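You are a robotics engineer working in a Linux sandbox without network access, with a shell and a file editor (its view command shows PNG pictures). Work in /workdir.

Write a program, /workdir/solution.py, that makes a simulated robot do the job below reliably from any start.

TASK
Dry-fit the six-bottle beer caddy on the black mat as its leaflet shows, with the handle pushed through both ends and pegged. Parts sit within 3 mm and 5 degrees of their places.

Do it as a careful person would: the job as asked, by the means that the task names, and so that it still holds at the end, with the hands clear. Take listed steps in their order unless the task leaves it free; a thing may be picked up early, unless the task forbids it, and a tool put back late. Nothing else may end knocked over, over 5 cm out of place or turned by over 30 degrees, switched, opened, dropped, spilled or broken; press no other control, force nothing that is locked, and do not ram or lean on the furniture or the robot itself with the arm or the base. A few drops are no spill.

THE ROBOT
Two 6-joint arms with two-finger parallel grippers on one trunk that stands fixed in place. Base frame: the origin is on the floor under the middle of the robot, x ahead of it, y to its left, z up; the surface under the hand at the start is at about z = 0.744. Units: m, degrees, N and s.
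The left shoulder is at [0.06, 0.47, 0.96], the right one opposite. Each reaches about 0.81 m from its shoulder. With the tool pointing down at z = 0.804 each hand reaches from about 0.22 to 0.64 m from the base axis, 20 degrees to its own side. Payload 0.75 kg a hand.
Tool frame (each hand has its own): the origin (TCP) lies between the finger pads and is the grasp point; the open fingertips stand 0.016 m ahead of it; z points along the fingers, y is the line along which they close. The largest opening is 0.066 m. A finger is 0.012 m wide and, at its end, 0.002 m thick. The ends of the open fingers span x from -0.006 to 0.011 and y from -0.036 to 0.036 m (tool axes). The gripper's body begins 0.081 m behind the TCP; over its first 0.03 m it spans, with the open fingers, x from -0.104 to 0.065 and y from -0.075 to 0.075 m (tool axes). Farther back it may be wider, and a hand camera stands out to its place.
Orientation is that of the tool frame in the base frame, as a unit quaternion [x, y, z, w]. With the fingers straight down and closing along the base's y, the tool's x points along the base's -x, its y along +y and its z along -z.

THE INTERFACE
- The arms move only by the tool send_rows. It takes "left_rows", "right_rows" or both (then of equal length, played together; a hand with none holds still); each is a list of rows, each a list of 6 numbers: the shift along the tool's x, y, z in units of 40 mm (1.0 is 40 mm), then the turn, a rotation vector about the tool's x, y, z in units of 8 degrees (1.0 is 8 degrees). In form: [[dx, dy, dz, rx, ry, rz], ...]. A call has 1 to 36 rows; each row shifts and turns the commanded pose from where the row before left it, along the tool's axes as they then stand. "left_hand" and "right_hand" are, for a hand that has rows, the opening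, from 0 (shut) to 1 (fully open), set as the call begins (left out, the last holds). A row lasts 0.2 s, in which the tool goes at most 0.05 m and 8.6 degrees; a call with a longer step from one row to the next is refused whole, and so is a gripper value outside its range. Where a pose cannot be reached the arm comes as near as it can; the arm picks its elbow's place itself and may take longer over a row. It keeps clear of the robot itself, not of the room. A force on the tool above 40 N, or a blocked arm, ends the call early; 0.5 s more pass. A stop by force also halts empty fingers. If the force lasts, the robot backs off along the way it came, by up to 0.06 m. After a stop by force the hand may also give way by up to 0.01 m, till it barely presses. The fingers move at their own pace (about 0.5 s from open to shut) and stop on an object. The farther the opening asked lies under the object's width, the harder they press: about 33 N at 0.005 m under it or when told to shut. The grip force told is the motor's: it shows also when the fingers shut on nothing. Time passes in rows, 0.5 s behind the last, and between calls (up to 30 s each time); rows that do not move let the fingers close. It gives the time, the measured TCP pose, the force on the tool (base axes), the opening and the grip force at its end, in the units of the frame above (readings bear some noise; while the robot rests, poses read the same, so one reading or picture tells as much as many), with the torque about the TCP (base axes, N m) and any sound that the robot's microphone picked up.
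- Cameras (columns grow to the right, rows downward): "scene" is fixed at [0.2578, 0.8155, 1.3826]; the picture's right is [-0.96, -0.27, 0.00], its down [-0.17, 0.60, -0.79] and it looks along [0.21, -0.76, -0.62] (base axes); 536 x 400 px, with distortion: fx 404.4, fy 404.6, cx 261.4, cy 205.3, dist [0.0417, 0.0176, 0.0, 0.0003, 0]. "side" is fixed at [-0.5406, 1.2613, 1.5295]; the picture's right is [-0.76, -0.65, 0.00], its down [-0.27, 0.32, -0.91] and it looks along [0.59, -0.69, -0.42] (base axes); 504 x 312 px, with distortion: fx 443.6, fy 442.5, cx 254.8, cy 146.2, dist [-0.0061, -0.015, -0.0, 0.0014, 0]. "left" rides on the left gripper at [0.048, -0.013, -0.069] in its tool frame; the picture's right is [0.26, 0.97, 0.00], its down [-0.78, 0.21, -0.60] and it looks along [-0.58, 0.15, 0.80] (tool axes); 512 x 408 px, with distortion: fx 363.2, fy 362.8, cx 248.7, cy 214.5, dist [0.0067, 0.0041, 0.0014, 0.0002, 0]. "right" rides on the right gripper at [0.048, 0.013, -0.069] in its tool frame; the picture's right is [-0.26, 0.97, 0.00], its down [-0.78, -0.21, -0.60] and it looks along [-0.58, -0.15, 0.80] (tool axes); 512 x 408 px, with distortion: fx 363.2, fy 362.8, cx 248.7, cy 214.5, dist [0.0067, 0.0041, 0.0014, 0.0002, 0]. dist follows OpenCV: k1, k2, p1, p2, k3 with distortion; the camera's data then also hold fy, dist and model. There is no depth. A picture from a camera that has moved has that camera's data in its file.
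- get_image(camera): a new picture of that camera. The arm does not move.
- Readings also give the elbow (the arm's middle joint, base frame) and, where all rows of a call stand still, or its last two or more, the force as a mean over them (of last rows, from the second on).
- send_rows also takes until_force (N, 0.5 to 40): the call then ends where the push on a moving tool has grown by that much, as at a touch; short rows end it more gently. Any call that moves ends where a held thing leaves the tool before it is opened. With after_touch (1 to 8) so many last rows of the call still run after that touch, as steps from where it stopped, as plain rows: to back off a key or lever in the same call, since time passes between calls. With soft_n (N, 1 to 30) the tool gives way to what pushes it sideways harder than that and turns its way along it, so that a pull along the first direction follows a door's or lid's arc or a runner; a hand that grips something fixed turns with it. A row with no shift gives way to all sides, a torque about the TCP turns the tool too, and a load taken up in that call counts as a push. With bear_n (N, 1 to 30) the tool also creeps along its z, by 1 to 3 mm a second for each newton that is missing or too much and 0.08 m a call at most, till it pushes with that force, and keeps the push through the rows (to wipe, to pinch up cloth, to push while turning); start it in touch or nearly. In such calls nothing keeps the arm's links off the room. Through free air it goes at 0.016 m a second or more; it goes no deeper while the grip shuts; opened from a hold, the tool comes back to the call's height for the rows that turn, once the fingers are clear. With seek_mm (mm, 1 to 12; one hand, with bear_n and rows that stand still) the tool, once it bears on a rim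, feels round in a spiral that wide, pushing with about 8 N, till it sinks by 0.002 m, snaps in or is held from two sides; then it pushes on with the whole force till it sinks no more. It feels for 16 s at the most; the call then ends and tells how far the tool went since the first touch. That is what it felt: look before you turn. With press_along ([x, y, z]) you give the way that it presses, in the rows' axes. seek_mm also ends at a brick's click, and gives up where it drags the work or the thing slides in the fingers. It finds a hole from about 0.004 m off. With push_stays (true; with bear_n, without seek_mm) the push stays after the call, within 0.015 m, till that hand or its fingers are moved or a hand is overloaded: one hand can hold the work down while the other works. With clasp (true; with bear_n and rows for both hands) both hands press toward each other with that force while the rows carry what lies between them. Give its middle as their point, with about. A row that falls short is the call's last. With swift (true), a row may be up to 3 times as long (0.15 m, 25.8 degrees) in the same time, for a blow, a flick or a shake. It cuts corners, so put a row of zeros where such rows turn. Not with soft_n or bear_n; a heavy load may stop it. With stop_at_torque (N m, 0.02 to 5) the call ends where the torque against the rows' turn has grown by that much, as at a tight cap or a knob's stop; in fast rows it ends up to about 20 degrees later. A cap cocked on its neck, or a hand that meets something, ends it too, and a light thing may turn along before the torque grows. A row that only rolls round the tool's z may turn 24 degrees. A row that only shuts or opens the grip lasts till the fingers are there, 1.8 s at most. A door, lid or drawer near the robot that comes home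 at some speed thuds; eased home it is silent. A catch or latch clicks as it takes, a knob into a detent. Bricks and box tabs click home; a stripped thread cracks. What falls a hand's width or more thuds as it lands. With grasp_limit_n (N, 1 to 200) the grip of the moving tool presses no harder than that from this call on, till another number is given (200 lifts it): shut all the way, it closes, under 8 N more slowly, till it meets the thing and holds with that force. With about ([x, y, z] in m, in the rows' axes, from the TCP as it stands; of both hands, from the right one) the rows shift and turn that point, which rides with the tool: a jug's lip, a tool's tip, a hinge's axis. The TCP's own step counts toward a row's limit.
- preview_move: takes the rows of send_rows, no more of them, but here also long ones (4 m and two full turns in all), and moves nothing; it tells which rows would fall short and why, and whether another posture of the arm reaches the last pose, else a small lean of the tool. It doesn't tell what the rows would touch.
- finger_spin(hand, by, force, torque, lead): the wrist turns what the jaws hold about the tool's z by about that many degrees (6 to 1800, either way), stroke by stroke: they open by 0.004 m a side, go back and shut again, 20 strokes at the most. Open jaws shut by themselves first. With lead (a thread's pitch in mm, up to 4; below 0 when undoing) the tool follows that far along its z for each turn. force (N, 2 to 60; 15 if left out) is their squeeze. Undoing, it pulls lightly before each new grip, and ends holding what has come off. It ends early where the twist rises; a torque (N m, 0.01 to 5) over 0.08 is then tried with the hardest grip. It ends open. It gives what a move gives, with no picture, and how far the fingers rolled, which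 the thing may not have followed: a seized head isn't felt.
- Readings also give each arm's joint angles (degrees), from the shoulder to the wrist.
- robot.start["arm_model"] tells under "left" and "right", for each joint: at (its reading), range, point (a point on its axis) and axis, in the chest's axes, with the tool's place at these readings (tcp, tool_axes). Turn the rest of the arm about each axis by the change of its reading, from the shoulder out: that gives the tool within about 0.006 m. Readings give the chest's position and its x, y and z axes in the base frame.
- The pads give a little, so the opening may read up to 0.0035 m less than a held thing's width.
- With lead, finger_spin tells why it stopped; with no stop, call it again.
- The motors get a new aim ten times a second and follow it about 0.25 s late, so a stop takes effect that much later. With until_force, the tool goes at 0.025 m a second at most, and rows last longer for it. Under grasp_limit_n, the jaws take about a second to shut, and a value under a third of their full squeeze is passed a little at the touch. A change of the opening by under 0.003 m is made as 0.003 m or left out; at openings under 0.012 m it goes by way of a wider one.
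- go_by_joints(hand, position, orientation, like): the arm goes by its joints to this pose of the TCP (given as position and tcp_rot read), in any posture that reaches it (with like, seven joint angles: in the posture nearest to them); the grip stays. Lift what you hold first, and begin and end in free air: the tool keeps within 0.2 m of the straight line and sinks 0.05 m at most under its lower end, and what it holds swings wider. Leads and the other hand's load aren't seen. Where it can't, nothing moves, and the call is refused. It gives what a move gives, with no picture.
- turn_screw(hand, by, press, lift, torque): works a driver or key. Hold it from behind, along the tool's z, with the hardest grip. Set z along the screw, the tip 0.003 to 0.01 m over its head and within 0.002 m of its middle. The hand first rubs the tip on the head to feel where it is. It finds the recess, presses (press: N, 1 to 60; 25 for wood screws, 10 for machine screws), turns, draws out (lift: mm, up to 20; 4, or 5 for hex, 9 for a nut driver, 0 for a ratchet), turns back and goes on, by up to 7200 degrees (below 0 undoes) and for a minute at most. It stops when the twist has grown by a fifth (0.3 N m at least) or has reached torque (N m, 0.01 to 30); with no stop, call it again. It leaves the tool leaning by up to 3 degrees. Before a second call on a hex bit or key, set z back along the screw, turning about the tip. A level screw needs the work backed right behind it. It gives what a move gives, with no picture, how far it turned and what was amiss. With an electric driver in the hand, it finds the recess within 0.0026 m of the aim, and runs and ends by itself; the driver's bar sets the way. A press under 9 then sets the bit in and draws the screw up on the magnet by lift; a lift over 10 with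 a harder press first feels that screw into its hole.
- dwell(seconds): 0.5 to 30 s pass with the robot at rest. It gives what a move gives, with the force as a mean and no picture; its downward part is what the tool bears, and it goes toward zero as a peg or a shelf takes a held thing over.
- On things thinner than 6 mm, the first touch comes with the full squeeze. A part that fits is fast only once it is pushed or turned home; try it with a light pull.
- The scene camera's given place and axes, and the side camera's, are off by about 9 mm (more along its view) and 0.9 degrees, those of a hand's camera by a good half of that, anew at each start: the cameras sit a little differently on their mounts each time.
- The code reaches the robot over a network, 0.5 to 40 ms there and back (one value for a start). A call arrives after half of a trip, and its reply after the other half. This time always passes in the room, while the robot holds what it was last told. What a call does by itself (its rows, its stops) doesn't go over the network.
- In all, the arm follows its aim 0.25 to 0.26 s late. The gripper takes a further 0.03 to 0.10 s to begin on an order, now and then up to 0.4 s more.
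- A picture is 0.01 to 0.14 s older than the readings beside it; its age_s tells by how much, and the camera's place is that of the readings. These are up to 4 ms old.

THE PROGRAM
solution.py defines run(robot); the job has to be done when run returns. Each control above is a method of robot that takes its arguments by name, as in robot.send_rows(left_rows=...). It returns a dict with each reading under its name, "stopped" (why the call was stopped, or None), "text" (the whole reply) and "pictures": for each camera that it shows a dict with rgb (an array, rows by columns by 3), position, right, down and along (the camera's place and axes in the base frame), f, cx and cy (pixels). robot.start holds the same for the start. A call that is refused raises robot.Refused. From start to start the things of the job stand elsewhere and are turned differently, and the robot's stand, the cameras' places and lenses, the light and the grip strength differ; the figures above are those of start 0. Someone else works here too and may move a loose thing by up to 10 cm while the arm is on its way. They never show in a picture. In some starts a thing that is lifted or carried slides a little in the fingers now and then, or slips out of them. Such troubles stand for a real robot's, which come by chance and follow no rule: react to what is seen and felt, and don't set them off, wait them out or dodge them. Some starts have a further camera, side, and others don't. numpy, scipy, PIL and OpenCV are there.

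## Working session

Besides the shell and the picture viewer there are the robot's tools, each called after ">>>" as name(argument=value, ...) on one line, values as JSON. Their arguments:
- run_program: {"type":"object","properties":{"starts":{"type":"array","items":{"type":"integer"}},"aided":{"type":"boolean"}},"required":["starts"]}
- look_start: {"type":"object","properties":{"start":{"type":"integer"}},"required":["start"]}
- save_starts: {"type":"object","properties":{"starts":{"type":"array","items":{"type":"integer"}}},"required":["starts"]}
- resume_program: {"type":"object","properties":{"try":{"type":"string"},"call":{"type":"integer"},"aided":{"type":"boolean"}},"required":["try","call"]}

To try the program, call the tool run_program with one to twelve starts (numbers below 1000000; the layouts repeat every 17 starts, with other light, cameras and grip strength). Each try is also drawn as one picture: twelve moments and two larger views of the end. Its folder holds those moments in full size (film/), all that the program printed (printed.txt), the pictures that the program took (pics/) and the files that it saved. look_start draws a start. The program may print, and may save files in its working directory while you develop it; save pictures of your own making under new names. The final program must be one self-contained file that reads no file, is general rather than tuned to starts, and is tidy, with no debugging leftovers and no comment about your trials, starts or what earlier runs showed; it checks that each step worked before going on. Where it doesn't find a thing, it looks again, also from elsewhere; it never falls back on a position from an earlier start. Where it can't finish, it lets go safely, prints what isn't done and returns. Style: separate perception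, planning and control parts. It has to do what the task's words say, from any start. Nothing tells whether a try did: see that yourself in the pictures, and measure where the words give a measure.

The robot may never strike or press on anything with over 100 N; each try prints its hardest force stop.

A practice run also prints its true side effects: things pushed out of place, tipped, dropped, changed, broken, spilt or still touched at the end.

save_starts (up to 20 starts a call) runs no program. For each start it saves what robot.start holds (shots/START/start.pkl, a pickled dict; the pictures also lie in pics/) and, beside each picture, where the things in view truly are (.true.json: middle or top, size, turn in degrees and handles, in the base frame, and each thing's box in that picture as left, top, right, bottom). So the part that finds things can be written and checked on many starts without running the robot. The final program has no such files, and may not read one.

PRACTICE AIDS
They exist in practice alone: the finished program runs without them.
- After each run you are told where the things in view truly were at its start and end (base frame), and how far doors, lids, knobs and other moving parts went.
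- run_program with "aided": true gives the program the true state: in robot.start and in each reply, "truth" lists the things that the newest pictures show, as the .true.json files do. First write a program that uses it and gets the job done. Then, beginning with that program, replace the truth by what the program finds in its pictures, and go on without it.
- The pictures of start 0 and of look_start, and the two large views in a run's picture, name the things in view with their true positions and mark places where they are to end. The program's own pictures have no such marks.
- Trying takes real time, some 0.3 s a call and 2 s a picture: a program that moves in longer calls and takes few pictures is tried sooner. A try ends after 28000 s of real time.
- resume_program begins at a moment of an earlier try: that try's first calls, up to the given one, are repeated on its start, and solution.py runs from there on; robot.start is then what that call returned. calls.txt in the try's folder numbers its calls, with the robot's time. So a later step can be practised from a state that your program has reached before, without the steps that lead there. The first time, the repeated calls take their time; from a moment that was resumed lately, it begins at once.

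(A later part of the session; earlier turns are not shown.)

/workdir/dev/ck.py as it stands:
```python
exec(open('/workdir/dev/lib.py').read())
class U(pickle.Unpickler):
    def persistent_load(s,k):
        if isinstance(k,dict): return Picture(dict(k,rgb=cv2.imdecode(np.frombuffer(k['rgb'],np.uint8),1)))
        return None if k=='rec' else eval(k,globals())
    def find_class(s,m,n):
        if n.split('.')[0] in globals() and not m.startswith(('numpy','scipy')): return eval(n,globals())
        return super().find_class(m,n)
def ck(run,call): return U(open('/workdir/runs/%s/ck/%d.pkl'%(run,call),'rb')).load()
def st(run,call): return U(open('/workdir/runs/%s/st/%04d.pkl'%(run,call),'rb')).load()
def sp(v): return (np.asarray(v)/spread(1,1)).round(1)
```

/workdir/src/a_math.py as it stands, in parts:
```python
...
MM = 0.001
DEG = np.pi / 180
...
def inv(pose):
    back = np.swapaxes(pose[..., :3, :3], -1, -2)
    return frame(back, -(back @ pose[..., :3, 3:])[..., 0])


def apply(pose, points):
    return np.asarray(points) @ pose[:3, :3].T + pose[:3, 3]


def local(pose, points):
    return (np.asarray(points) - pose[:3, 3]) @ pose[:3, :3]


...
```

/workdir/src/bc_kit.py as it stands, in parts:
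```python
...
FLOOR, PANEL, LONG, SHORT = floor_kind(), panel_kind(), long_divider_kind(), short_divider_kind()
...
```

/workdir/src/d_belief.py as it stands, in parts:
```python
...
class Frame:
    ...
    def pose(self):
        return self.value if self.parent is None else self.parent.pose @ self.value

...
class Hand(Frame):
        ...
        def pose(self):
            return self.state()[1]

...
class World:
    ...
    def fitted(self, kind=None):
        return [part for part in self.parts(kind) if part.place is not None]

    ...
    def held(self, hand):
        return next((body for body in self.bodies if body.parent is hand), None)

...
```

View /workdir/v/a.png

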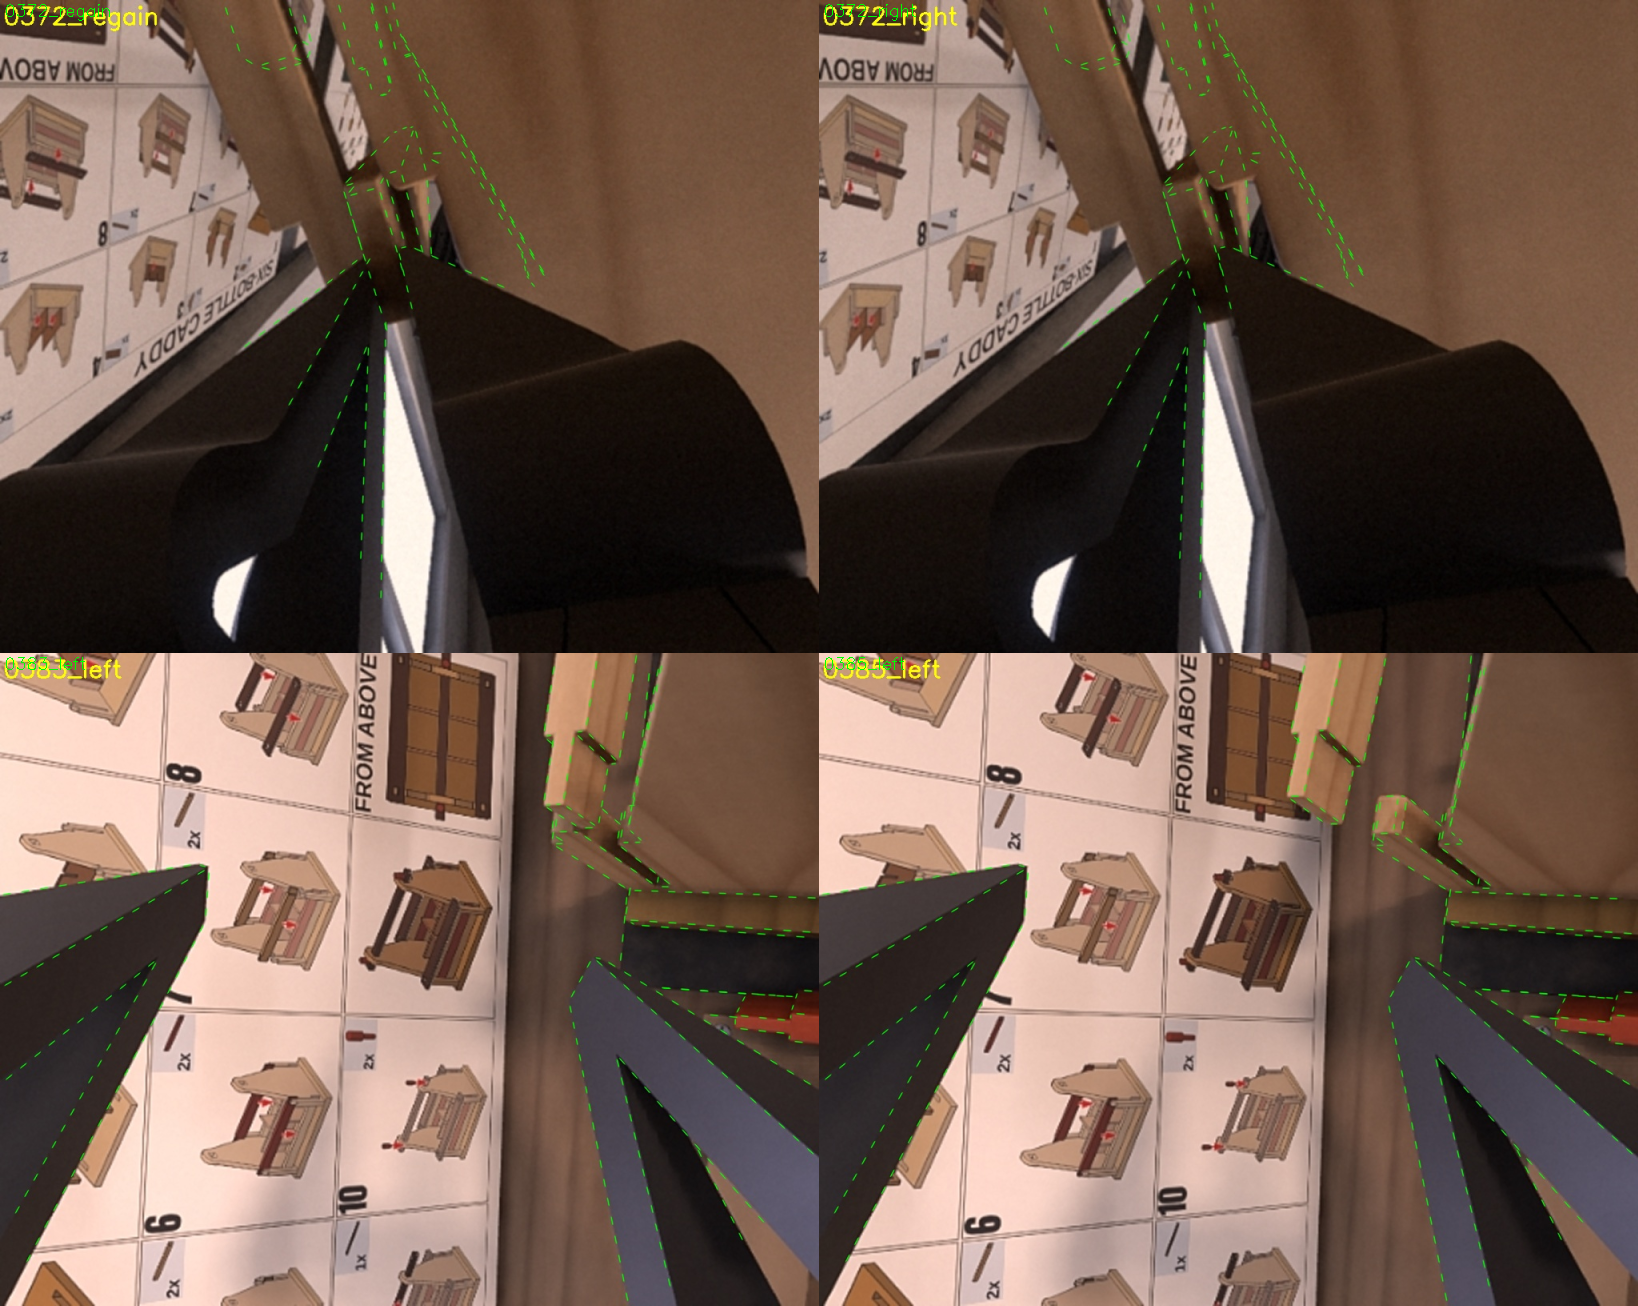

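```bash
cd /workdir && cat > dev/t_slat.py <<'E'
exec(open('/workdir/dev/ck.py').read())
import sys,re,os
for run in sys.argv[1:]:
    step=None;n=0
    for l in open('/workdir/runs/%s/log.txt'%run):
        w=l.split()
        if len(w)>3 and w[2]=='CHECKPOINT': step=int(w[3]);n=0
        if step in (7,9,11) and 'remainder ->' in l and n<4:
            n+=1
            c=int(w[0]);W=st(run,c)[0]
            hand=next(h for h in W.hands.values() if W.held(h));p=W.held(hand)
            T=inv(p.pose)@hand.pose
            cs=apply(T,np.array([[-1.3,0,16],[8.55,0,16]])*MM)/MM
            s=np.sign(cs[0,0]);up=np.sign(p.pose[2,2])
            cs=cs[:,[0,2]]*[s,up];cs=cs[np.argsort(cs[:,1])]
            pans=sorted(W.fitted(PANEL),key=lambda b:-s*local(p.pose,b.pose[:3,3])[0])
            lean=[(local(W.floor.pose,apply(b.pose,np.array([0,0,.1])))[0]*np.sign(b.place[0,3]))/MM-112 for b in pans]
            print(run[4:],step,c,hand.name[0],'tilt %.0f'%(np.arccos(-hand.pose[2,2])/DEG),'low',cs[0].round(1),'up',cs[1].round(1),'out',np.round(lean,1),l.split('->')[1].strip()[:70])
E
python3 dev/t_slat.py $(cd runs; ls -d 033* 035* 037*) 2>&1 | cut -c1-190
```

```text
start103 7 261 r tilt 70 low [119.5   4.4] up [116.1  13.6] out [-0.1  0.4] 7.0 of 6.0 astray 0.5 off [-0.1 -0.   6.9  0.8 -0.   0.1]
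start103 7 266 r tilt 71 low [119.4   4.3] up [116.1  13.6] out [-0.1  0.4] 10.2 of 6.0 astray 4.8 off [-3.6 -1.5  8.8  0.6  0.7  0.8]
start103 7 275 r tilt 71 low [119.1   3.8] up [115.8  13. ] out [-0.1 -0.6] 7.3 of 6.0 astray 1.8 off [ 0.7  0.8  5.1  0.9 -1.1  0.5]
start103 7 290 r tilt 73 low [118.9   3.6] up [116.  13.] out [-0.1 -0.6] 7.3 of 6.0 astray 1.4 off [ 0.8 -0.5  6.8  0.5 -0.2  0.3]
start105 7 284 r tilt 68 low [120.8   2.2] up [117.1  11.3] out [-0.3  0.2] 11.2 of 6.0 astray 5.6 off [-2.9 -3.6  7.  -0.1  2.1  0.7]
start105 7 296 r tilt 65 low [120.5   2.3] up [116.4  11.3] out [-0.2  0.1] -1.5 of 6.0 astray 0.9 off [ 0.4 -0.3 -3.6 -0.1 -1.1 -0.3]
start105 9 357 r tilt 68 low [119.9   2.2] up [116.2  11.3] out [-0.1  0.3] 3.2 of 6.0 astray 1.2 off [-1.  -0.1  3.1  0.3 -0.1  0.2]
start105 11 418 r tilt 67 low [120.5   3.1] up [116.7  12.2] out [1.2 0.2] 1.6 of 6.0 astray 1.4 off [-1.2  0.5  1.6  0.1 -0.  -0.1]
start106 7 288 r tilt 68 low [120.5   2.1] up [116.9  11.2] out [0.2 0.1] 3.8 of 6.0 astray 1.4 off [-0.4 -0.8  3.6  0.3 -0.1  0.2]
start106 9 362 r tilt 61 low [122.2   1.2] up [117.4   9.8] out [ 0.8 -0.1] 1.1 of 6.0 astray 0.4 off [-0.  -0.4  0.6 -0.1 -0.3 -0. ]
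start106 11 420 r tilt 68 low [121.2   2.8] up [117.4  11.9] out [ 0.7 -0.1] 3.8 of 6.0 astray 1.2 off [-1.2  0.   3.6  0.3  0.1  0. ]
start107 7 228 r tilt 69 low [121.2   2.6] up [117.6  11.8] out [0.1 0.3] 9.0 of 6.0 astray 4.0 off [-1.1 -2.3  7.2  0.6  0.9  0.7]
start107 7 239 r tilt 67 low [121.    2.8] up [117.2  11.9] out [0.7 0.4] 4.7 of 6.0 astray 0.7 off [ 0.2 -0.2  1.4  0.   1.6 -0.2]
start107 9 313 r tilt 68 low [118.7   2.2] up [115.1  11.4] out [0.2 0.1] -0.3 of 6.0 astray 0.7 off [ 0.9  0.1 -3.8 -0.1 -1.8  0. ]
start107 11 382 r tilt 76 low [120.8   2.9] up [118.5  12.5] out [0.2 0.4] 0.5 of 6.0 astray 1.0 off [-1.   0.  -0.3  0.1 -0.4 -0.1]
start108 7 306 r tilt 75 low [120.7   2.5] up [118.3  12.1] out [0.3 0.2] 0.5 of 6.0 astray 0.6 off [ 0.  -0.1 -0.8  0.4 -0.7 -0.2]
start108 9 378 r tilt 69 low [120.1   1.9] up [116.7  11.1] out [0.1 0.4] 1.4 of 6.0 astray 1.5 off [-0.7 -0.2 -6.4  0.4 -4.1  0. ]
start108 11 436 r tilt 76 low [119.9   1.7] up [117.5  11.3] out [ 0.4 -0. ] 7.3 of 6.0 astray 1.5 off [-0.5 -0.9  7.1  0.4  0.1  0.3]
start108 11 441 r tilt 77 low [119.9   1.8] up [117.5  11.3] out [0.4 0.2] 9.1 of 6.0 astray 1.7 off [-1.2 -0.5  7.5 -0.3 -0.8  0.3]
start108 11 446 r tilt 79 low [119.6   2.1] up [117.5  11.7] out [0.5 1.3] 5.9 of 6.0 astray 2.6 off [-2.1 -0.1  2.7  0.5 -1.7  0.5]
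start110 7 339 r tilt 67 low [120.7   3.3] up [116.8  12.3] out [0.2 0.4] 0.7 of 6.0 astray 1.3 off [ 0.6  0.3 -1.7 -0.1 -1.2 -0.4]
start110 9 394 r tilt 68 low [119.6   3.1] up [116.   12.2] out [-0.1  0.2] 2.6 of 6.0 astray 0.5 off [-0.2 -0.3  1.5 -0.1 -0.6 -0.1]
start110 11 457 r tilt 67 low [122.4   2.8] up [118.6  11.9] out [0.4 0.4] -1.1 of 6.0 astray 1.1 off [-0.9 -0.2 -3.6 -0.3 -1.3  0. ]
start112 7 295 r tilt 75 low [120.9   2.3] up [118.4  11.8] out [0.2 0.3] 3.3 of 7.5 astray 1.1 off [-0.6 -0.6  2.3  0.1 -0.5 -0.1]
start112 9 366 r tilt 68 low [121.5   2.4] up [117.9  11.6] out [0.4 0.1] 2.2 of 7.5 astray 1.5 off [ 0.1 -0.9 -3.8  0.3 -3.2 -0.3]
start112 11 555 r tilt 75 low [118.8   1.9] up [116.2  11.4] out [0.4 0.1] 5.0 of 7.5 astray 1.2 off [-0.5  0.7  4.6  0.  -0.2 -0.1]
start114 7 299 r tilt 67 low [120.9   2.2] up [117.   11.3] out [-0.2  0.4] 3.7 of 7.5 astray 0.8 off [ 0.8 -0.1  3.6  0.3  0.1 -0.1]
start114 9 369 r tilt 68 low [120.2   2.7] up [116.6  11.9] out [0.7 0.2] -0.0 of 7.5 astray 0.7 off [-0.1 -0.5 -2.8  0.1 -1.5 -0.1]
start114 11 431 r tilt 67 low [121.2   0.5] up [117.4   9.6] out [0.3 1. ] 2.6 of 7.5 astray 1.5 off [ 0.2 -1.   1.6 -0.2 -0.5  0.2]
start117 7 286 r tilt 75 low [119.5   2.2] up [117.1  11.8] out [-0.1  1. ] 9.8 of 7.5 astray 4.2 off [-0.5 -2.3  6.9  0.5  1.5  0.9]
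start117 7 296 r tilt 74 low [118.8   2.3] up [116.1  11.8] out [0.3 0.7] 0.4 of 7.5 astray 1.6 off [ 0.6 -1.3 -0.5 -0.3 -0.5 -0.1]
start117 9 356 r tilt 68 low [121.    2.5] up [117.4  11.6] out [0.6 0.6] 0.7 of 7.5 astray 1.0 off [-0.2 -0.9 -0.8  0.6 -0.8  0. ]
start117 11 407 r tilt 75 low [119.9   2.6] up [117.4  12.1] out [0.6 0.4] 10.7 of 7.5 astray 4.3 off [-0.7 -2.9  7.   0.6  1.9  0.6]
start117 11 413 r tilt 73 low [120.    2.4] up [117.1  11.8] out [0.7 0.4] -2.1 of 7.5 astray 1.2 off [-0.2 -0.8 -2.7 -0.2 -0.3 -0.2]
start118 7 359 r tilt 70 low [122.3   0.9] up [118.6  10. ] out [-0.3  0.4] 29.6 of 7.5 astray 5.0 off [-1.5  4.6 27.1  1.2  1.3  0.1]
start118 7 367 r tilt 69 low [122.    0.2] up [118.5   9.4] out [-0.3  0.4] 3.8 of 7.5 astray 1.7 off [-1.3 -0.6  2.9  0.  -0.5  0.2]
start118 9 432 r tilt 68 low [120.7   2.2] up [117.1  11.4] out [ 0.1 -0. ] 3.3 of 7.5 astray 0.7 off [ 0.6 -0.5  0.8  0.2 -1.3  0. ]
start118 11 490 r tilt 68 low [121.1   1.3] up [117.4  10.5] out [0.  0.9] 9.9 of 7.5 astray 6.2 off [-0.1 -3.9  6.9  0.   1.5  1.2]
start118 11 503 r tilt 67 low [121.7   1.3] up [117.8  10.3] out [-0.   0.5] 1.0 of 7.5 astray 2.0 off [-0.5 -1.7 -0.6  0.1 -0.8  0.1]
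start119 7 323 r tilt 68 low [121.8   1.2] up [118.2  10.3] out [0.1 0.7] 4.8 of 7.5 astray 1.5 off [-0.9 -0.8  4.5 -0.1  0.2  0.2]
start119 9 374 r tilt 68 low [122.8   2.4] up [119.1  11.5] out [0.4 0.3] -0.5 of 7.5 astray 0.8 off [-0.6 -0.2 -2.2 -0.3 -0.8 -0.2]
start119 11 435 r tilt 67 low [123.9   1.6] up [120.   10.7] out [ 0.4 -0.3] -0.3 of 7.5 astray 0.5 off [ 0.7 -0.1 -6.7 -0.1 -3.3 -0.1]
start120 7 327 r tilt 68 low [121.6   1.5] up [117.9  10.6] out [-0.1  0.6] 0.9 of 7.5 astray 1.6 off [-1.  -1.   0.8  0.2 -0.1  0.1]
start120 9 382 r tilt 68 low [120.5   2.4] up [116.9  11.6] out [0.1 0.5] 1.5 of 7.5 astray 1.7 off [-0.2 -1.3  0.5  0.4 -0.6  0.1]
start120 11 459 r tilt 71 low [120.8   2.3] up [117.5  11.5] out [0.3 0.7] 7.2 of 7.5 astray 1.5 off [-1.1 -0.5  5.   0.4 -1.2  0.1]
start123 7 257 r tilt 68 low [121.4   2.6] up [117.7  11.7] out [0.5 0.1] 10.7 of 7.5 astray 2.9 off [-0.6 -1.9  7.1 -0.3  1.8  0.5]
start123 7 269 r tilt 66 low [121.4   2.7] up [117.4  11.7] out [0.6 0.2] 11.0 of 7.5 astray 5.2 off [-1.7 -3.1  8.5  0.1  1.2  0.9]
start123 7 277 r tilt 64 low [121.4   3.1] up [117.1  12. ] out [0.6 0.3] 2.7 of 7.5 astray 0.6 off [ 0.7 -0.3 -1.7  0.6 -2.3 -0.1]
start123 9 332 r tilt 67 low [120.7   3.2] up [116.9  12.3] out [0.2 0. ] 9.0 of 7.5 astray 2.7 off [-0.1 -1.9  5.5 -0.5  1.8  0.5]
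start123 9 340 r tilt 66 low [120.4   3. ] up [116.3  12. ] out [-0.2  0.2] 3.4 of 7.5 astray 0.8 off [ 0.4 -0.5  0.2 -0.2 -1.6 -0.2]
start123 11 399 r tilt 68 low [122.1   1.2] up [118.4  10.3] out [0.3 0.1] -0.6 of 7.5 astray 1.1 off [-0.3 -0.7 -1.7 -0.1 -0.6 -0.2]
start128 7 342 r tilt 76 low [119.5  -0.4] up [117.1   9.2] out [0.6 0.2] 11.7 of 7.5 astray 3.5 off [-2.5 -1.2 10.2  0.4  0.8  0.6]
start128 7 348 r tilt 76 low [119.3  -0.5] up [116.8   9. ] out [ 0.7 -0. ] 10.1 of 7.5 astray 2.7 off [-2.5  0.   9.5  0.4  0.3  0.4]
start128 7 356 r tilt 77 low [119.1  -0.7] up [116.8   8.8] out [0.7 0.1] 13.7 of 7.5 astray 6.7 off [-5.  -2.4 11.4  0.9  1.2  1. ]
start128 7 369 r tilt 77 low [118.9  -1.1] up [116.7   8.5] out [ 0.7 -0.3] 10.1 of 7.5 astray 2.7 off [-2.3 -0.9  8.4  0.1  0.9  0.3]
start130 7 297 r tilt 79 low [119.2   3. ] up [117.4  12.7] out [-0.7  0.5] -0.3 of 7.5 astray 0.6 off [ 0.1 -0.4 -3.4  0.2 -1.6  0.1]
start130 9 382 r tilt 67 low [119.8   1.7] up [116.2  10.9] out [-0.1  0.1] 1.0 of 7.5 astray 0.8 off [-0.1  0.6 -0.   0.2 -0.5 -0.1]
start130 11 453 r tilt 82 low [119.3   2. ] up [118.   11.8] out [ 0.6 -0.1] 0.4 of 7.5 astray 0.5 off [ 0.3 -0.3 -1.8  0.3 -1.1 -0.1]
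start132 7 294 r tilt 80 low [123.8   0.7] up [122.2  10.4] out [-0.3  0.4] 0.9 of 7.5 astray 0.8 off [ 0.  -0.6 -4.7  0.2 -3.   0. ]
start132 9 352 r tilt 68 low [120.9   1.2] up [117.2  10.3] out [0.1 0.5] 3.3 of 7.5 astray 1.5 off [-1.5  0.3  2.9  0.2  0.2 -0. ]
start132 11 411 r tilt 75 low [120.8   2.2] up [118.4  11.8] out [0.1 0.6] 1.1 of 7.5 astray 2.5 off [ 0.8  1.6 -2.  -0.  -1.6 -0.4]
start133 7 291 l tilt 22 low [127.7   2. ] up [118.6   5.6] out [ 0.2 -0. ] 10.7 of 7.5 astray 4.1 off [ 3.3 -1.8  8.4 -0.1 -1.2 -0.4]
start133 7 302 l tilt 21 low [127.    1.6] up [117.8   5.2] out [ 0.2 -0.1] 4.4 of 7.5 astray 0.8 off [-0.9 -0.1  1.4  0.1  1.5 -0.1]
start133 7 305 l tilt 23 low [127.1   1.7] up [118.    5.5] out [0.3 2.7] 64.1 of 4.0 astray 6.2 off [-3.2  3.4 63.9  1.3  0.1 -1.1]
start133 7 323 l tilt 24 low [127.5   1.7] up [118.5   5.7] out [ 0.3 -0.1] 7.5 of 7.5 astray 3.9 off [-2.2  1.2  6.8  0.9  0.3 -1.1]
```

```bash
cd /workdir && ls && wc -l src/*.py && cat dev/cfg && ls runs | tail -20
```

```text
build.py
dev
grid.py
mont.py
pics
runs
shots
sol_dev_028.py
sol_dev_033.py
sol_dev_035.py
sol_dev_037.py
solution.py
src
src_bak_ctx10
src_bak_ctx11
src_bak_ctx12
src_bak_ctx13
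src_bak_ctx6
src_bak_ctx7
src_bak_ctx8
src_bak_ctx9
start0
up.py
v
   124 src/a_math.py
   236 src/b_shape.py
   118 src/bb_robot.py
   132 src/bc_kit.py
   184 src/c_view.py
   328 src/d_belief.py
   294 src/e_track.py
   197 src/f_find.py
   143 src/g_space.py
   278 src/h_fit.py
   313 src/i_grip.py
   133 src/j_look.py
   171 src/k_drive.py
   166 src/l_crew.py
   354 src/m_work.py
   190 src/n_job.py
  3361 total
dict()
033_start103
033_start105
033_start106
033_start107
033_start108
033_start110
034_start103
035_start112
035_start114
035_start116
035_start117
035_start118
035_start119
036_start117
037_start120
037_start123
037_start128
037_start130
037_start132
037_start133
```

```bash
cd /workdir && cat src/m_work.py
```

```text
# ---------------------------------------------------------------- control: taking, handing over and fitting a part

class Handling:
    """Brings one part into one place."""

    SLIDE = spread((0.7, 0.2, 0.7), (0.4, 1.2, 0.4))  # how a part may shift between the pads when it is pushed
    AHEAD = 20 * MM

    def __init__(self, crew, part):
        self.crew, self.world, self.part, self.planner = crew, crew.world, part, Planner(crew.world, part)

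    @property
    def pads(self):
        return self.part.parent.pose @ frame(place=PAD)

    def look(self, hand):
        return self.crew.look(hand.name, self.part)

    def way_off(self, hand, grip, width):
        """A straight way of the fingers off the part, as tool poses in its axes, and how wide they can open on it."""
        pose, others = self.part.pose, [Space.arm_of(self.world.other(hand), margin=0)]
        lines, _ = self.planner.exits(self.planner.space(hand, width, others), (pose @ grip)[None], grip[None], Planner.GRACE)
        tools = np.array([pose @ grip, *lines[0]])
        widths = width + np.array([0, 6, 12, 20]) * MM
        room = np.array([(self.planner.space(hand, each, others).clearance(hand.linkage.joints(tools), 8 * MM).min(),
                          hand.linkage.hand(each + SPARE).at(tools).clearance(self.part.boxes, 3 * MM).min()) for each in widths])
        return inv(pose) @ lines[0], widths[np.all(room >= room[0] - 0.5 * MM, 1)][-1] + SPARE

    def approach(self, hold):
        """Brings the open hand before the part and looks. Gives the way in, or None if the part is not where that led."""
        part, hand = self.part, hold.hand
        line, opening = self.way_off(hand, hold.grip, hold.width)
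        aim = part.pose @ hold.grip
        q = hand.linkage.joints(part.pose @ line[-1])
        wide = self.crew.space(hand, FULL_OPEN, []).clearance(q) > 15 * MM
        self.crew.go(hand, q, FULL_OPEN if wide else opening, np.array([aim, part.pose @ line[1]]))
        part.trust = np.minimum(part.trust, 0.5)
        self.look(hand)
        if part.trust[0] < 0.5 or part.sureness < 0:
            raise Trouble(f"the {part.kind.name} is not where it was")
        space = self.planner.space(hand, hold.width)
        free = space.reach(part.pose @ np.array([hold.grip, *line]), MM)[1] > -2 * Planner.GRACE
        return (line, opening) if free and norm(gap(aim, part.pose @ hold.grip) / spread(20, 15)) < 1 else None

    def take(self, hold):
        """Shuts a hand on the part, wherever that rests or is held. Tells whether the plan still held."""
        part, hand, drive = self.part, hold.hand, self.crew.drives[hold.hand]
        way = self.approach(hold)
        if way is None:
            return False
        line, opening = way
        tools = part.pose @ line
        try:
            drive.glide(tools[-2::-1], 12 * MM, opening)
            at = part.pose @ hold.grip @ frame(place=PAD)
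            if Question(self.world, part, (hand, at, spread(1.0, 1.5))).doubt() > 1:
                self.look(hand)
            drive.glide([part.pose @ hold.grip], 5 * MM)
            drive.settle(part.pose @ hold.grip, at, spread((1.5, 1.5, 1), 1.5), 3)
            drive.clasp(hold.fitting.squeeze if hold.fitting else FULL_SQUEEZE)
            if not max(hold.width - 4.5 * MM, EMPTY) < hand.opening < hold.width + 2.5 * MM:
                raise Trouble(f"the fingers missed the {part.kind.name}")
        except Trouble:
            part.trust[:] = 0
            drive.grip(opening)
            drive.glide(tools[1:], 12 * MM)
            raise
        if part.parent is self.world.bench:
            part.rest = part.value
        part.attach(hand)
        part.disturb(spread((0.5, 4, 0.5), (3, 0.7, 3)), self.pads)
        misses = gap(np.eye(4), inv(self.pads) @ hand.pose @ inv(hold.grip) @ inv(part.pose) @ self.pads)
        part.constrain(hand, self.pads, misses, spread((np.inf, 0.4, np.inf), (1, np.inf, 1)))
        return True

    def pick(self, hold):
        if self.take(hold) and not self.planner.begun:
            self.crew.drives[hold.hand].glide(hold.way[-2::-1] @ inv(hold.way[-1]) @ hold.hand.pose, 10 * MM)
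            self.part.disturb(self.SLIDE, self.pads)

    def carry(self, pose, further=()):
        hand = self.part.parent
        self.crew.go(hand, hand.linkage.joints(pose @ inv(self.part.value)), further=[each @ inv(self.part.value) for each in further])

    def leave(self, hand, width):
        """Opens the fingers and draws them off the part."""
        drive, (line, opening) = self.crew.drives[hand], self.way_off(hand, inv(self.part.pose) @ hand.pose, width)
        drive.grip(opening)
        if hand.opening < opening - 2 * MM:  # the fingers are wedged in a gap
            drive.grip(hand.opening - 3.2 * MM)
        drive.glide(self.part.pose @ line[:3], 12 * MM)

    def hand_over(self, giver, taker):
        self.carry(taker.pose, [taker.pose])
        if self.take(taker):
            self.leave(giver.hand, giver.width)
            self.part.disturb(self.SLIDE, self.pads)

    def release(self):
        """Leaves the part loose where it is; it may tip a little."""
        hand = self.part.parent
        self.part.attach(self.world.bench)
        self.leave(hand, hand.opening + 2 * MM)
        self.part.trust[:] = 0
        self.part.disturb(spread((1.5, 1, 2), (1, 3.5, 1.5)))

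    def lay_down(self, pose):
        self.carry(moved(pose, 0.06 * EZ))
        self.move([moved(pose, -2 * MM * EZ)], 5 * MM, free=False)
        self.release()

    def put_down(self):
        if self.part.kind is HANDLE and threaded(self.world):
            return self.release()
        hand = self.part.parent
        cost, pose = self.planner.resting_place(Hold(hand, inv(self.part.value), hand.opening + 2 * MM))
        if not np.isfinite(cost):
            raise NoWay(f"there is no room to put the {self.part.kind.name} down")
        return self.lay_down(pose)

    def move(self, poses, pace, free=True):
        self.crew.drives[self.part.parent].glide(np.array(poses) @ inv(self.part.value), pace, free=free)
        self.swivel()

    def thrust(self, poses):
        """Goes through poses, but never aims far ahead of the part, so that a jam builds up little force."""
        for pose in poses:
            before = np.inf
            while (distance := norm(gap(self.part.pose, pose)[:3])) > self.AHEAD:
                if before - distance < 4 * MM:
                    return
                self.move([blend(self.part.pose, pose, self.AHEAD / distance)], 6 * MM, free=False)
                before = distance
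            self.move([pose], 6 * MM, free=False)

    def swivel(self):
        """A part that is held lightly while it is in a joint turns between the pads as the joint leads it."""
        if self.planner.begun:
            fitting = self.planner.fittings[0]
            support, point = fitting.mates[0]
            joint = fitting.seat() @ frame(place=point)
            self.part.disturb(spread((1, 0.2, 0.3), (0.3, 1.5, 1.5)), frame(self.part.pose[:3, :3], self.pads[:3, 3]))
            misses = np.r_[local(self.part.pose, joint[:3, 3]) + 0.4 * MM * EZ, np.zeros(3)]
            self.part.constrain(support, joint, misses, spread((np.inf, 0.6, 0.6), np.inf))

    def question(self, fitting, stage):
        support, point = fitting.mates[stage.mate]
        at, ignored = fitting.seat(stage.mate) @ frame(place=point), np.full(3, np.inf)
        return Question(self.world, self.part, (support, at, np.r_[stage.tolerance[:3], ignored]),
                        (self.world.floor, at, np.r_[ignored, stage.tolerance[3:]]))

    def watch(self, fitting, stage, used):
        """Brings the idle hand's camera to where it will see the start of a stage best, out of the part's way."""
        hand, grip = self.part.parent, inv(self.part.value)
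        room = self.crew.sweep(hand, np.array([hand.pose, *fitting.outline() @ grip]))
        with supposing(self.world, hand, hand.linkage.joints(fitting.seat(stage.mate) @ stage.path[0] @ grip)):
            q = self.crew.post(self.world.other(hand), self.question(fitting, stage), room, used)
        self.crew.stand(self.world.other(hand), q)

    def sight(self, fitting, stage):
        """Looks, if need be from several sides, until the part and the caddy are both plainly seen."""
        part, watcher, used = self.part, self.world.other(self.part.parent), []
        part.trust[:] = 0
        for _ in range(4):
            self.watch(fitting, stage, used)
            sighting = self.look(watcher)
            if min(sighting.evidence[part].support[0], sighting.total(self.world.family(self.world.floor)).support[0]) > 0.3:
                for eye in (watcher, part.parent):
                    if part.sureness < 1:
                        self.look(eye)
                if part.sureness >= 1:
                    return
            used.append(sighting.camera.pose[:3, 3])
            part.disturb(self.SLIDE * 3, self.pads)
        raise Trouble(f"the {part.kind.name} or the caddy is not seen where it should be")

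    def line_up(self, fitting, stage):
        """Brings the part to the start of a stage, as exactly as that needs."""
        hand, watcher = self.part.parent, self.world.other(self.part.parent)
        self.sight(fitting, stage)
        if not np.isfinite(self.planner.present_cost([fitting], np.eye(4)[None], 3 * Planner.GRACE)[0]):
            raise Trouble(f"the {self.part.kind.name} has shifted too far in the fingers")
        if norm(fitting.sockets()[0] - fitting.mates[0][1]) > fitting.leeway:
            raise Trouble(f"the {fitting.mates[0][0].kind.name} has shifted")
        self.move([fitting.seat(stage.mate) @ stage.path[0]], 8 * MM)
        for eye in (watcher, hand):
            if self.question(fitting, stage).doubt() > 1:
                self.look(eye)
        if self.part.sureness < 1 or self.question(fitting, stage).doubt() > 1.7:
            with suppress(NoWay):
                self.watch(fitting, stage, [self.world.cameras[watcher.name].pose[:3, 3]])
            self.look(watcher)
        for again in (True, True, False):
            at, before = self.question(fitting, stage).terms[0][1], hand.pose
            self.crew.drives[hand].settle(fitting.seat(stage.mate) @ stage.path[0] @ inv(self.part.value), at, stage.tolerance * 1.2)
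            self.swivel()
            if not again or norm(apply(hand.pose @ inv(before), at[:3, 3]) - at[:3, 3]) < 1.5 * MM:
                return
            self.look(watcher)

    def remainder(self, fitting, stage):
        """Looks how far the part has stayed short of the end of a stage, and how far it has gone astray."""
        self.part.disturb(self.SLIDE, self.pads)
        self.jostle()
        sighting = self.look(self.world.other(self.part.parent))
        if sighting.total(self.world.family(self.world.floor)).support[0] < 0.15:
            raise Trouble("the caddy has been pushed out of place")
        joints = np.array([point for _, point in fitting.mates])
        points = np.clip(local(stage.path[-1], joints), self.part.shape.low, self.part.shape.high)
        misses = apply(stage.path[-1], points) - local(fitting.seat(stage.mate), apply(self.part.pose, points))
        return np.max(misses @ stage.way), norm(np.cross(misses, stage.way)).max()

    def stroke(self, fitting, stage):
        """Moves the part along a stage's path, and presses on where the joint guides it. Tells whether it got there."""
        guided, drive = stage.tolerance is None, self.crew.drives[self.part.parent]
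        poses = fitting.seat(stage.mate) @ np.array(stage.path[1:])
        if guided:
            self.thrust(poses)
        else:
            self.move(poses, 2 * MM, free=False)
        short, astray = self.remainder(fitting, stage)
        for limit in np.array([14, 9, 5] * guided) * MM:
            if stage.slack < abs(short) < limit and astray < stage.play:
                push = fitting.seat(stage.mate)[:3, :3] @ stage.way * np.clip(short, -5 * MM, 5 * MM)
                drive.send([moved(drive.aim, push * share) for share in (0.5, 1, 1)])
                short, astray = self.remainder(fitting, stage)
        return short < max(stage.slack, 2 * MM) and astray < 1.5 * stage.play

    def jostle(self):
        """Allows for what a touch may have done to the caddy."""
        self.world.floor.disturb(spread((0.3, 0.3, 0), (0, 0, 0.15)))
        leans = {PANEL: 0.7, LONG: 0.3 if self.world.fitted(SHORT) else 2}
        for part in self.world.fitted():
            if part is not self.world.floor:
                part.disturb(spread((2.5 if part.kind in SLIDING else 0.1, 0.1, 0.1), (leans.get(part.kind, 0.3), 0.05, 0.05)))
                if part is not self.part:
                    part.confine()

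    def tip_up(self, hand, seat, width):
        """Leads a leaning part upright between the loosened fingers, until it stays so."""
        part, drive, beyond = self.part, self.crew.drives[hand], 0.0
        point = local(part.pose, apply(hand.pose, PAD)) * [1, 0, 1]
        for _ in range(6):
            lean = local(seat, apply(part.pose, point))[1]
            if abs(lean) < 3 * MM:
                return
            beyond -= np.sign(lean) * 2 * MM
            drive.grip(width + 7 * MM)
            drive.glide([moved(hand.pose, apply(seat, point + beyond * EY) - apply(hand.pose, PAD))], 3 * MM)
            drive.grip(width + 22 * MM)
            part.reset(seat, spread(0.5, (7, 0.3, 0.4)))
            self.look(self.world.other(hand))

    def drag(self, hand, target):
        """Takes the floor by one end and brings that end to where it is in the target pose."""
        floor, drive = self.part, self.crew.drives[hand]
        holds = self.planner.holds(hand, self.planner.options(hand, floor.pose[None]))
        if not holds:
            return
        hold = min(holds.values(), key=lambda each: each.cost)
        end = apply(hold.grip, PAD)
        if norm((apply(floor.pose, end) - apply(target, end))[:2]) < 1.5 * MM:
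            return
        if not self.take(hold):
            return
        along = np.sign(end[0]) * (apply(target, end) - apply(floor.pose, end * [-1.05, 1, 1]))
        turn = about(apply(floor.pose, end), rz(np.arctan2(along[1], along[0]) - heading(floor.pose)))
        height, tool = floor.pose[2, 3], moved(turn @ hand.pose, (apply(target, end) - apply(floor.pose, end)) * [1, 1, 0])
        drive.glide([moved(hand.pose, 5 * MM * EZ), moved(tool, 5 * MM * EZ)], 2 * MM, free=False)
        for _ in range(3):
            miss = (tool[:3, 3] - hand.pose[:3, 3]) * [1, 1, 0]
            if norm(miss) > 0.8 * MM:
                drive.send([moved(drive.aim, miss * share) for share in (0.5, 1, 1)])
        drive.glide([tool], 2 * MM, free=False)
        floor.attach(self.world.bench)
        floor.reset(frame(rz(heading(floor.pose)), (*floor.pose[:2, 3], height)), spread((2, 2, 0.3), (0.1, 0.1, 1)))
        self.leave(hand, hold.width)
        self.crew.ask(hand, Question(self.world, floor, (self.world.mat, floor.pose, spread(1, 0.3))))

    def attempt(self, fitting, numbers, wiggle):
        """Lines the part up for some stages and goes through them, or else back to their start."""
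        self.line_up(fitting, fitting.stages(wiggle)[numbers[0]])
        stages = [fitting.stages(wiggle)[number] for number in numbers]
        for done, stage in enumerate(stages):
            if not self.stroke(fitting, stage):
                starts = [fitting.seat(each.mate) @ each.path[0] for each in stages[done::-1]]
                self.move([*starts, moved(starts[-1], -4 * MM * fitting.seat()[:3, :3] @ stage.way)], 6 * MM, free=False)
                self.jostle()
                return False
        return True

    def insert(self, fitting):
        stages = fitting.stages(0)
        starts = [number for number, stage in enumerate(stages) if stage.tolerance is not None]
        for numbers in map(range, starts, starts[1:] + [len(stages)]):
            if not any(self.attempt(fitting, numbers, wiggle) for wiggle in (2, 2.5, 3, 3.5)):
                raise Trouble(f"the {self.part.kind.name} does not go in")

    def back_out(self, fitting):
        self.move(fitting.way_to(self.part.pose)[0][-2::-1], 6 * MM, free=False)
        self.jostle()

    def leave_seated(self, hold):
        part, fitting = self.part, hold.fitting
        part.attach(self.world.floor)
        part.place, part.trust[:] = fitting.place, 0
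        if part.kind is LONG:
            self.tip_up(hold.hand, fitting.seat(), hold.width)
        self.leave(hold.hand, hold.width)
        self.jostle()
        seat = fitting.seat() @ shift(x=local(fitting.seat(), part.pose[:3, 3])[0] * (part.kind in SLIDING))
        for pose in (seat, part.pose):  # it has slid home, or it has stuck
            part.reset(pose, spread((1.5 if part.kind in SLIDING else 0.5, 0.5, 0.5), (1.5, 0.3, 0.4)))
            if not self.look(self.world.other(hold.hand)).evidence[part].against:
                return
            part.trust[:] = 0
        part.reset(seat, spread((1, 1, 2), 1.5))

    def fit(self, hold):
        part, fitting = self.part, hold.fitting
        part.relabel(inv(hold.twin))
        outline = fitting.outline()
        if fitting.begun:
            self.move(outline[:1], 6 * MM, free=False)
        else:
            self.carry(outline[0], outline[1::2])
        try:
            self.insert(fitting)
        except Trouble:
            if not (part.lost or fitting.begun):
                self.back_out(fitting)
            raise
        if fitting.halfway:
            self.release()
            self.look(self.world.other(hold.hand))
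        else:
            self.leave_seated(hold)

    def run(self, fittings, place):
        for _ in range(14):
            holds = self.planner.plan(fittings(self.world, place))
            if self.part.parent is not holds[0].hand:
                self.pick(holds[0])
            elif len(holds) > 1:
                self.hand_over(*holds)
            elif holds[0].fitting:
                self.fit(holds[0])
            else:
                self.lay_down(holds[0].pose)
            if self.part.place is not None:
                return
        raise NoWay(f"no good grip was found on the {self.part.kind.name}")
```

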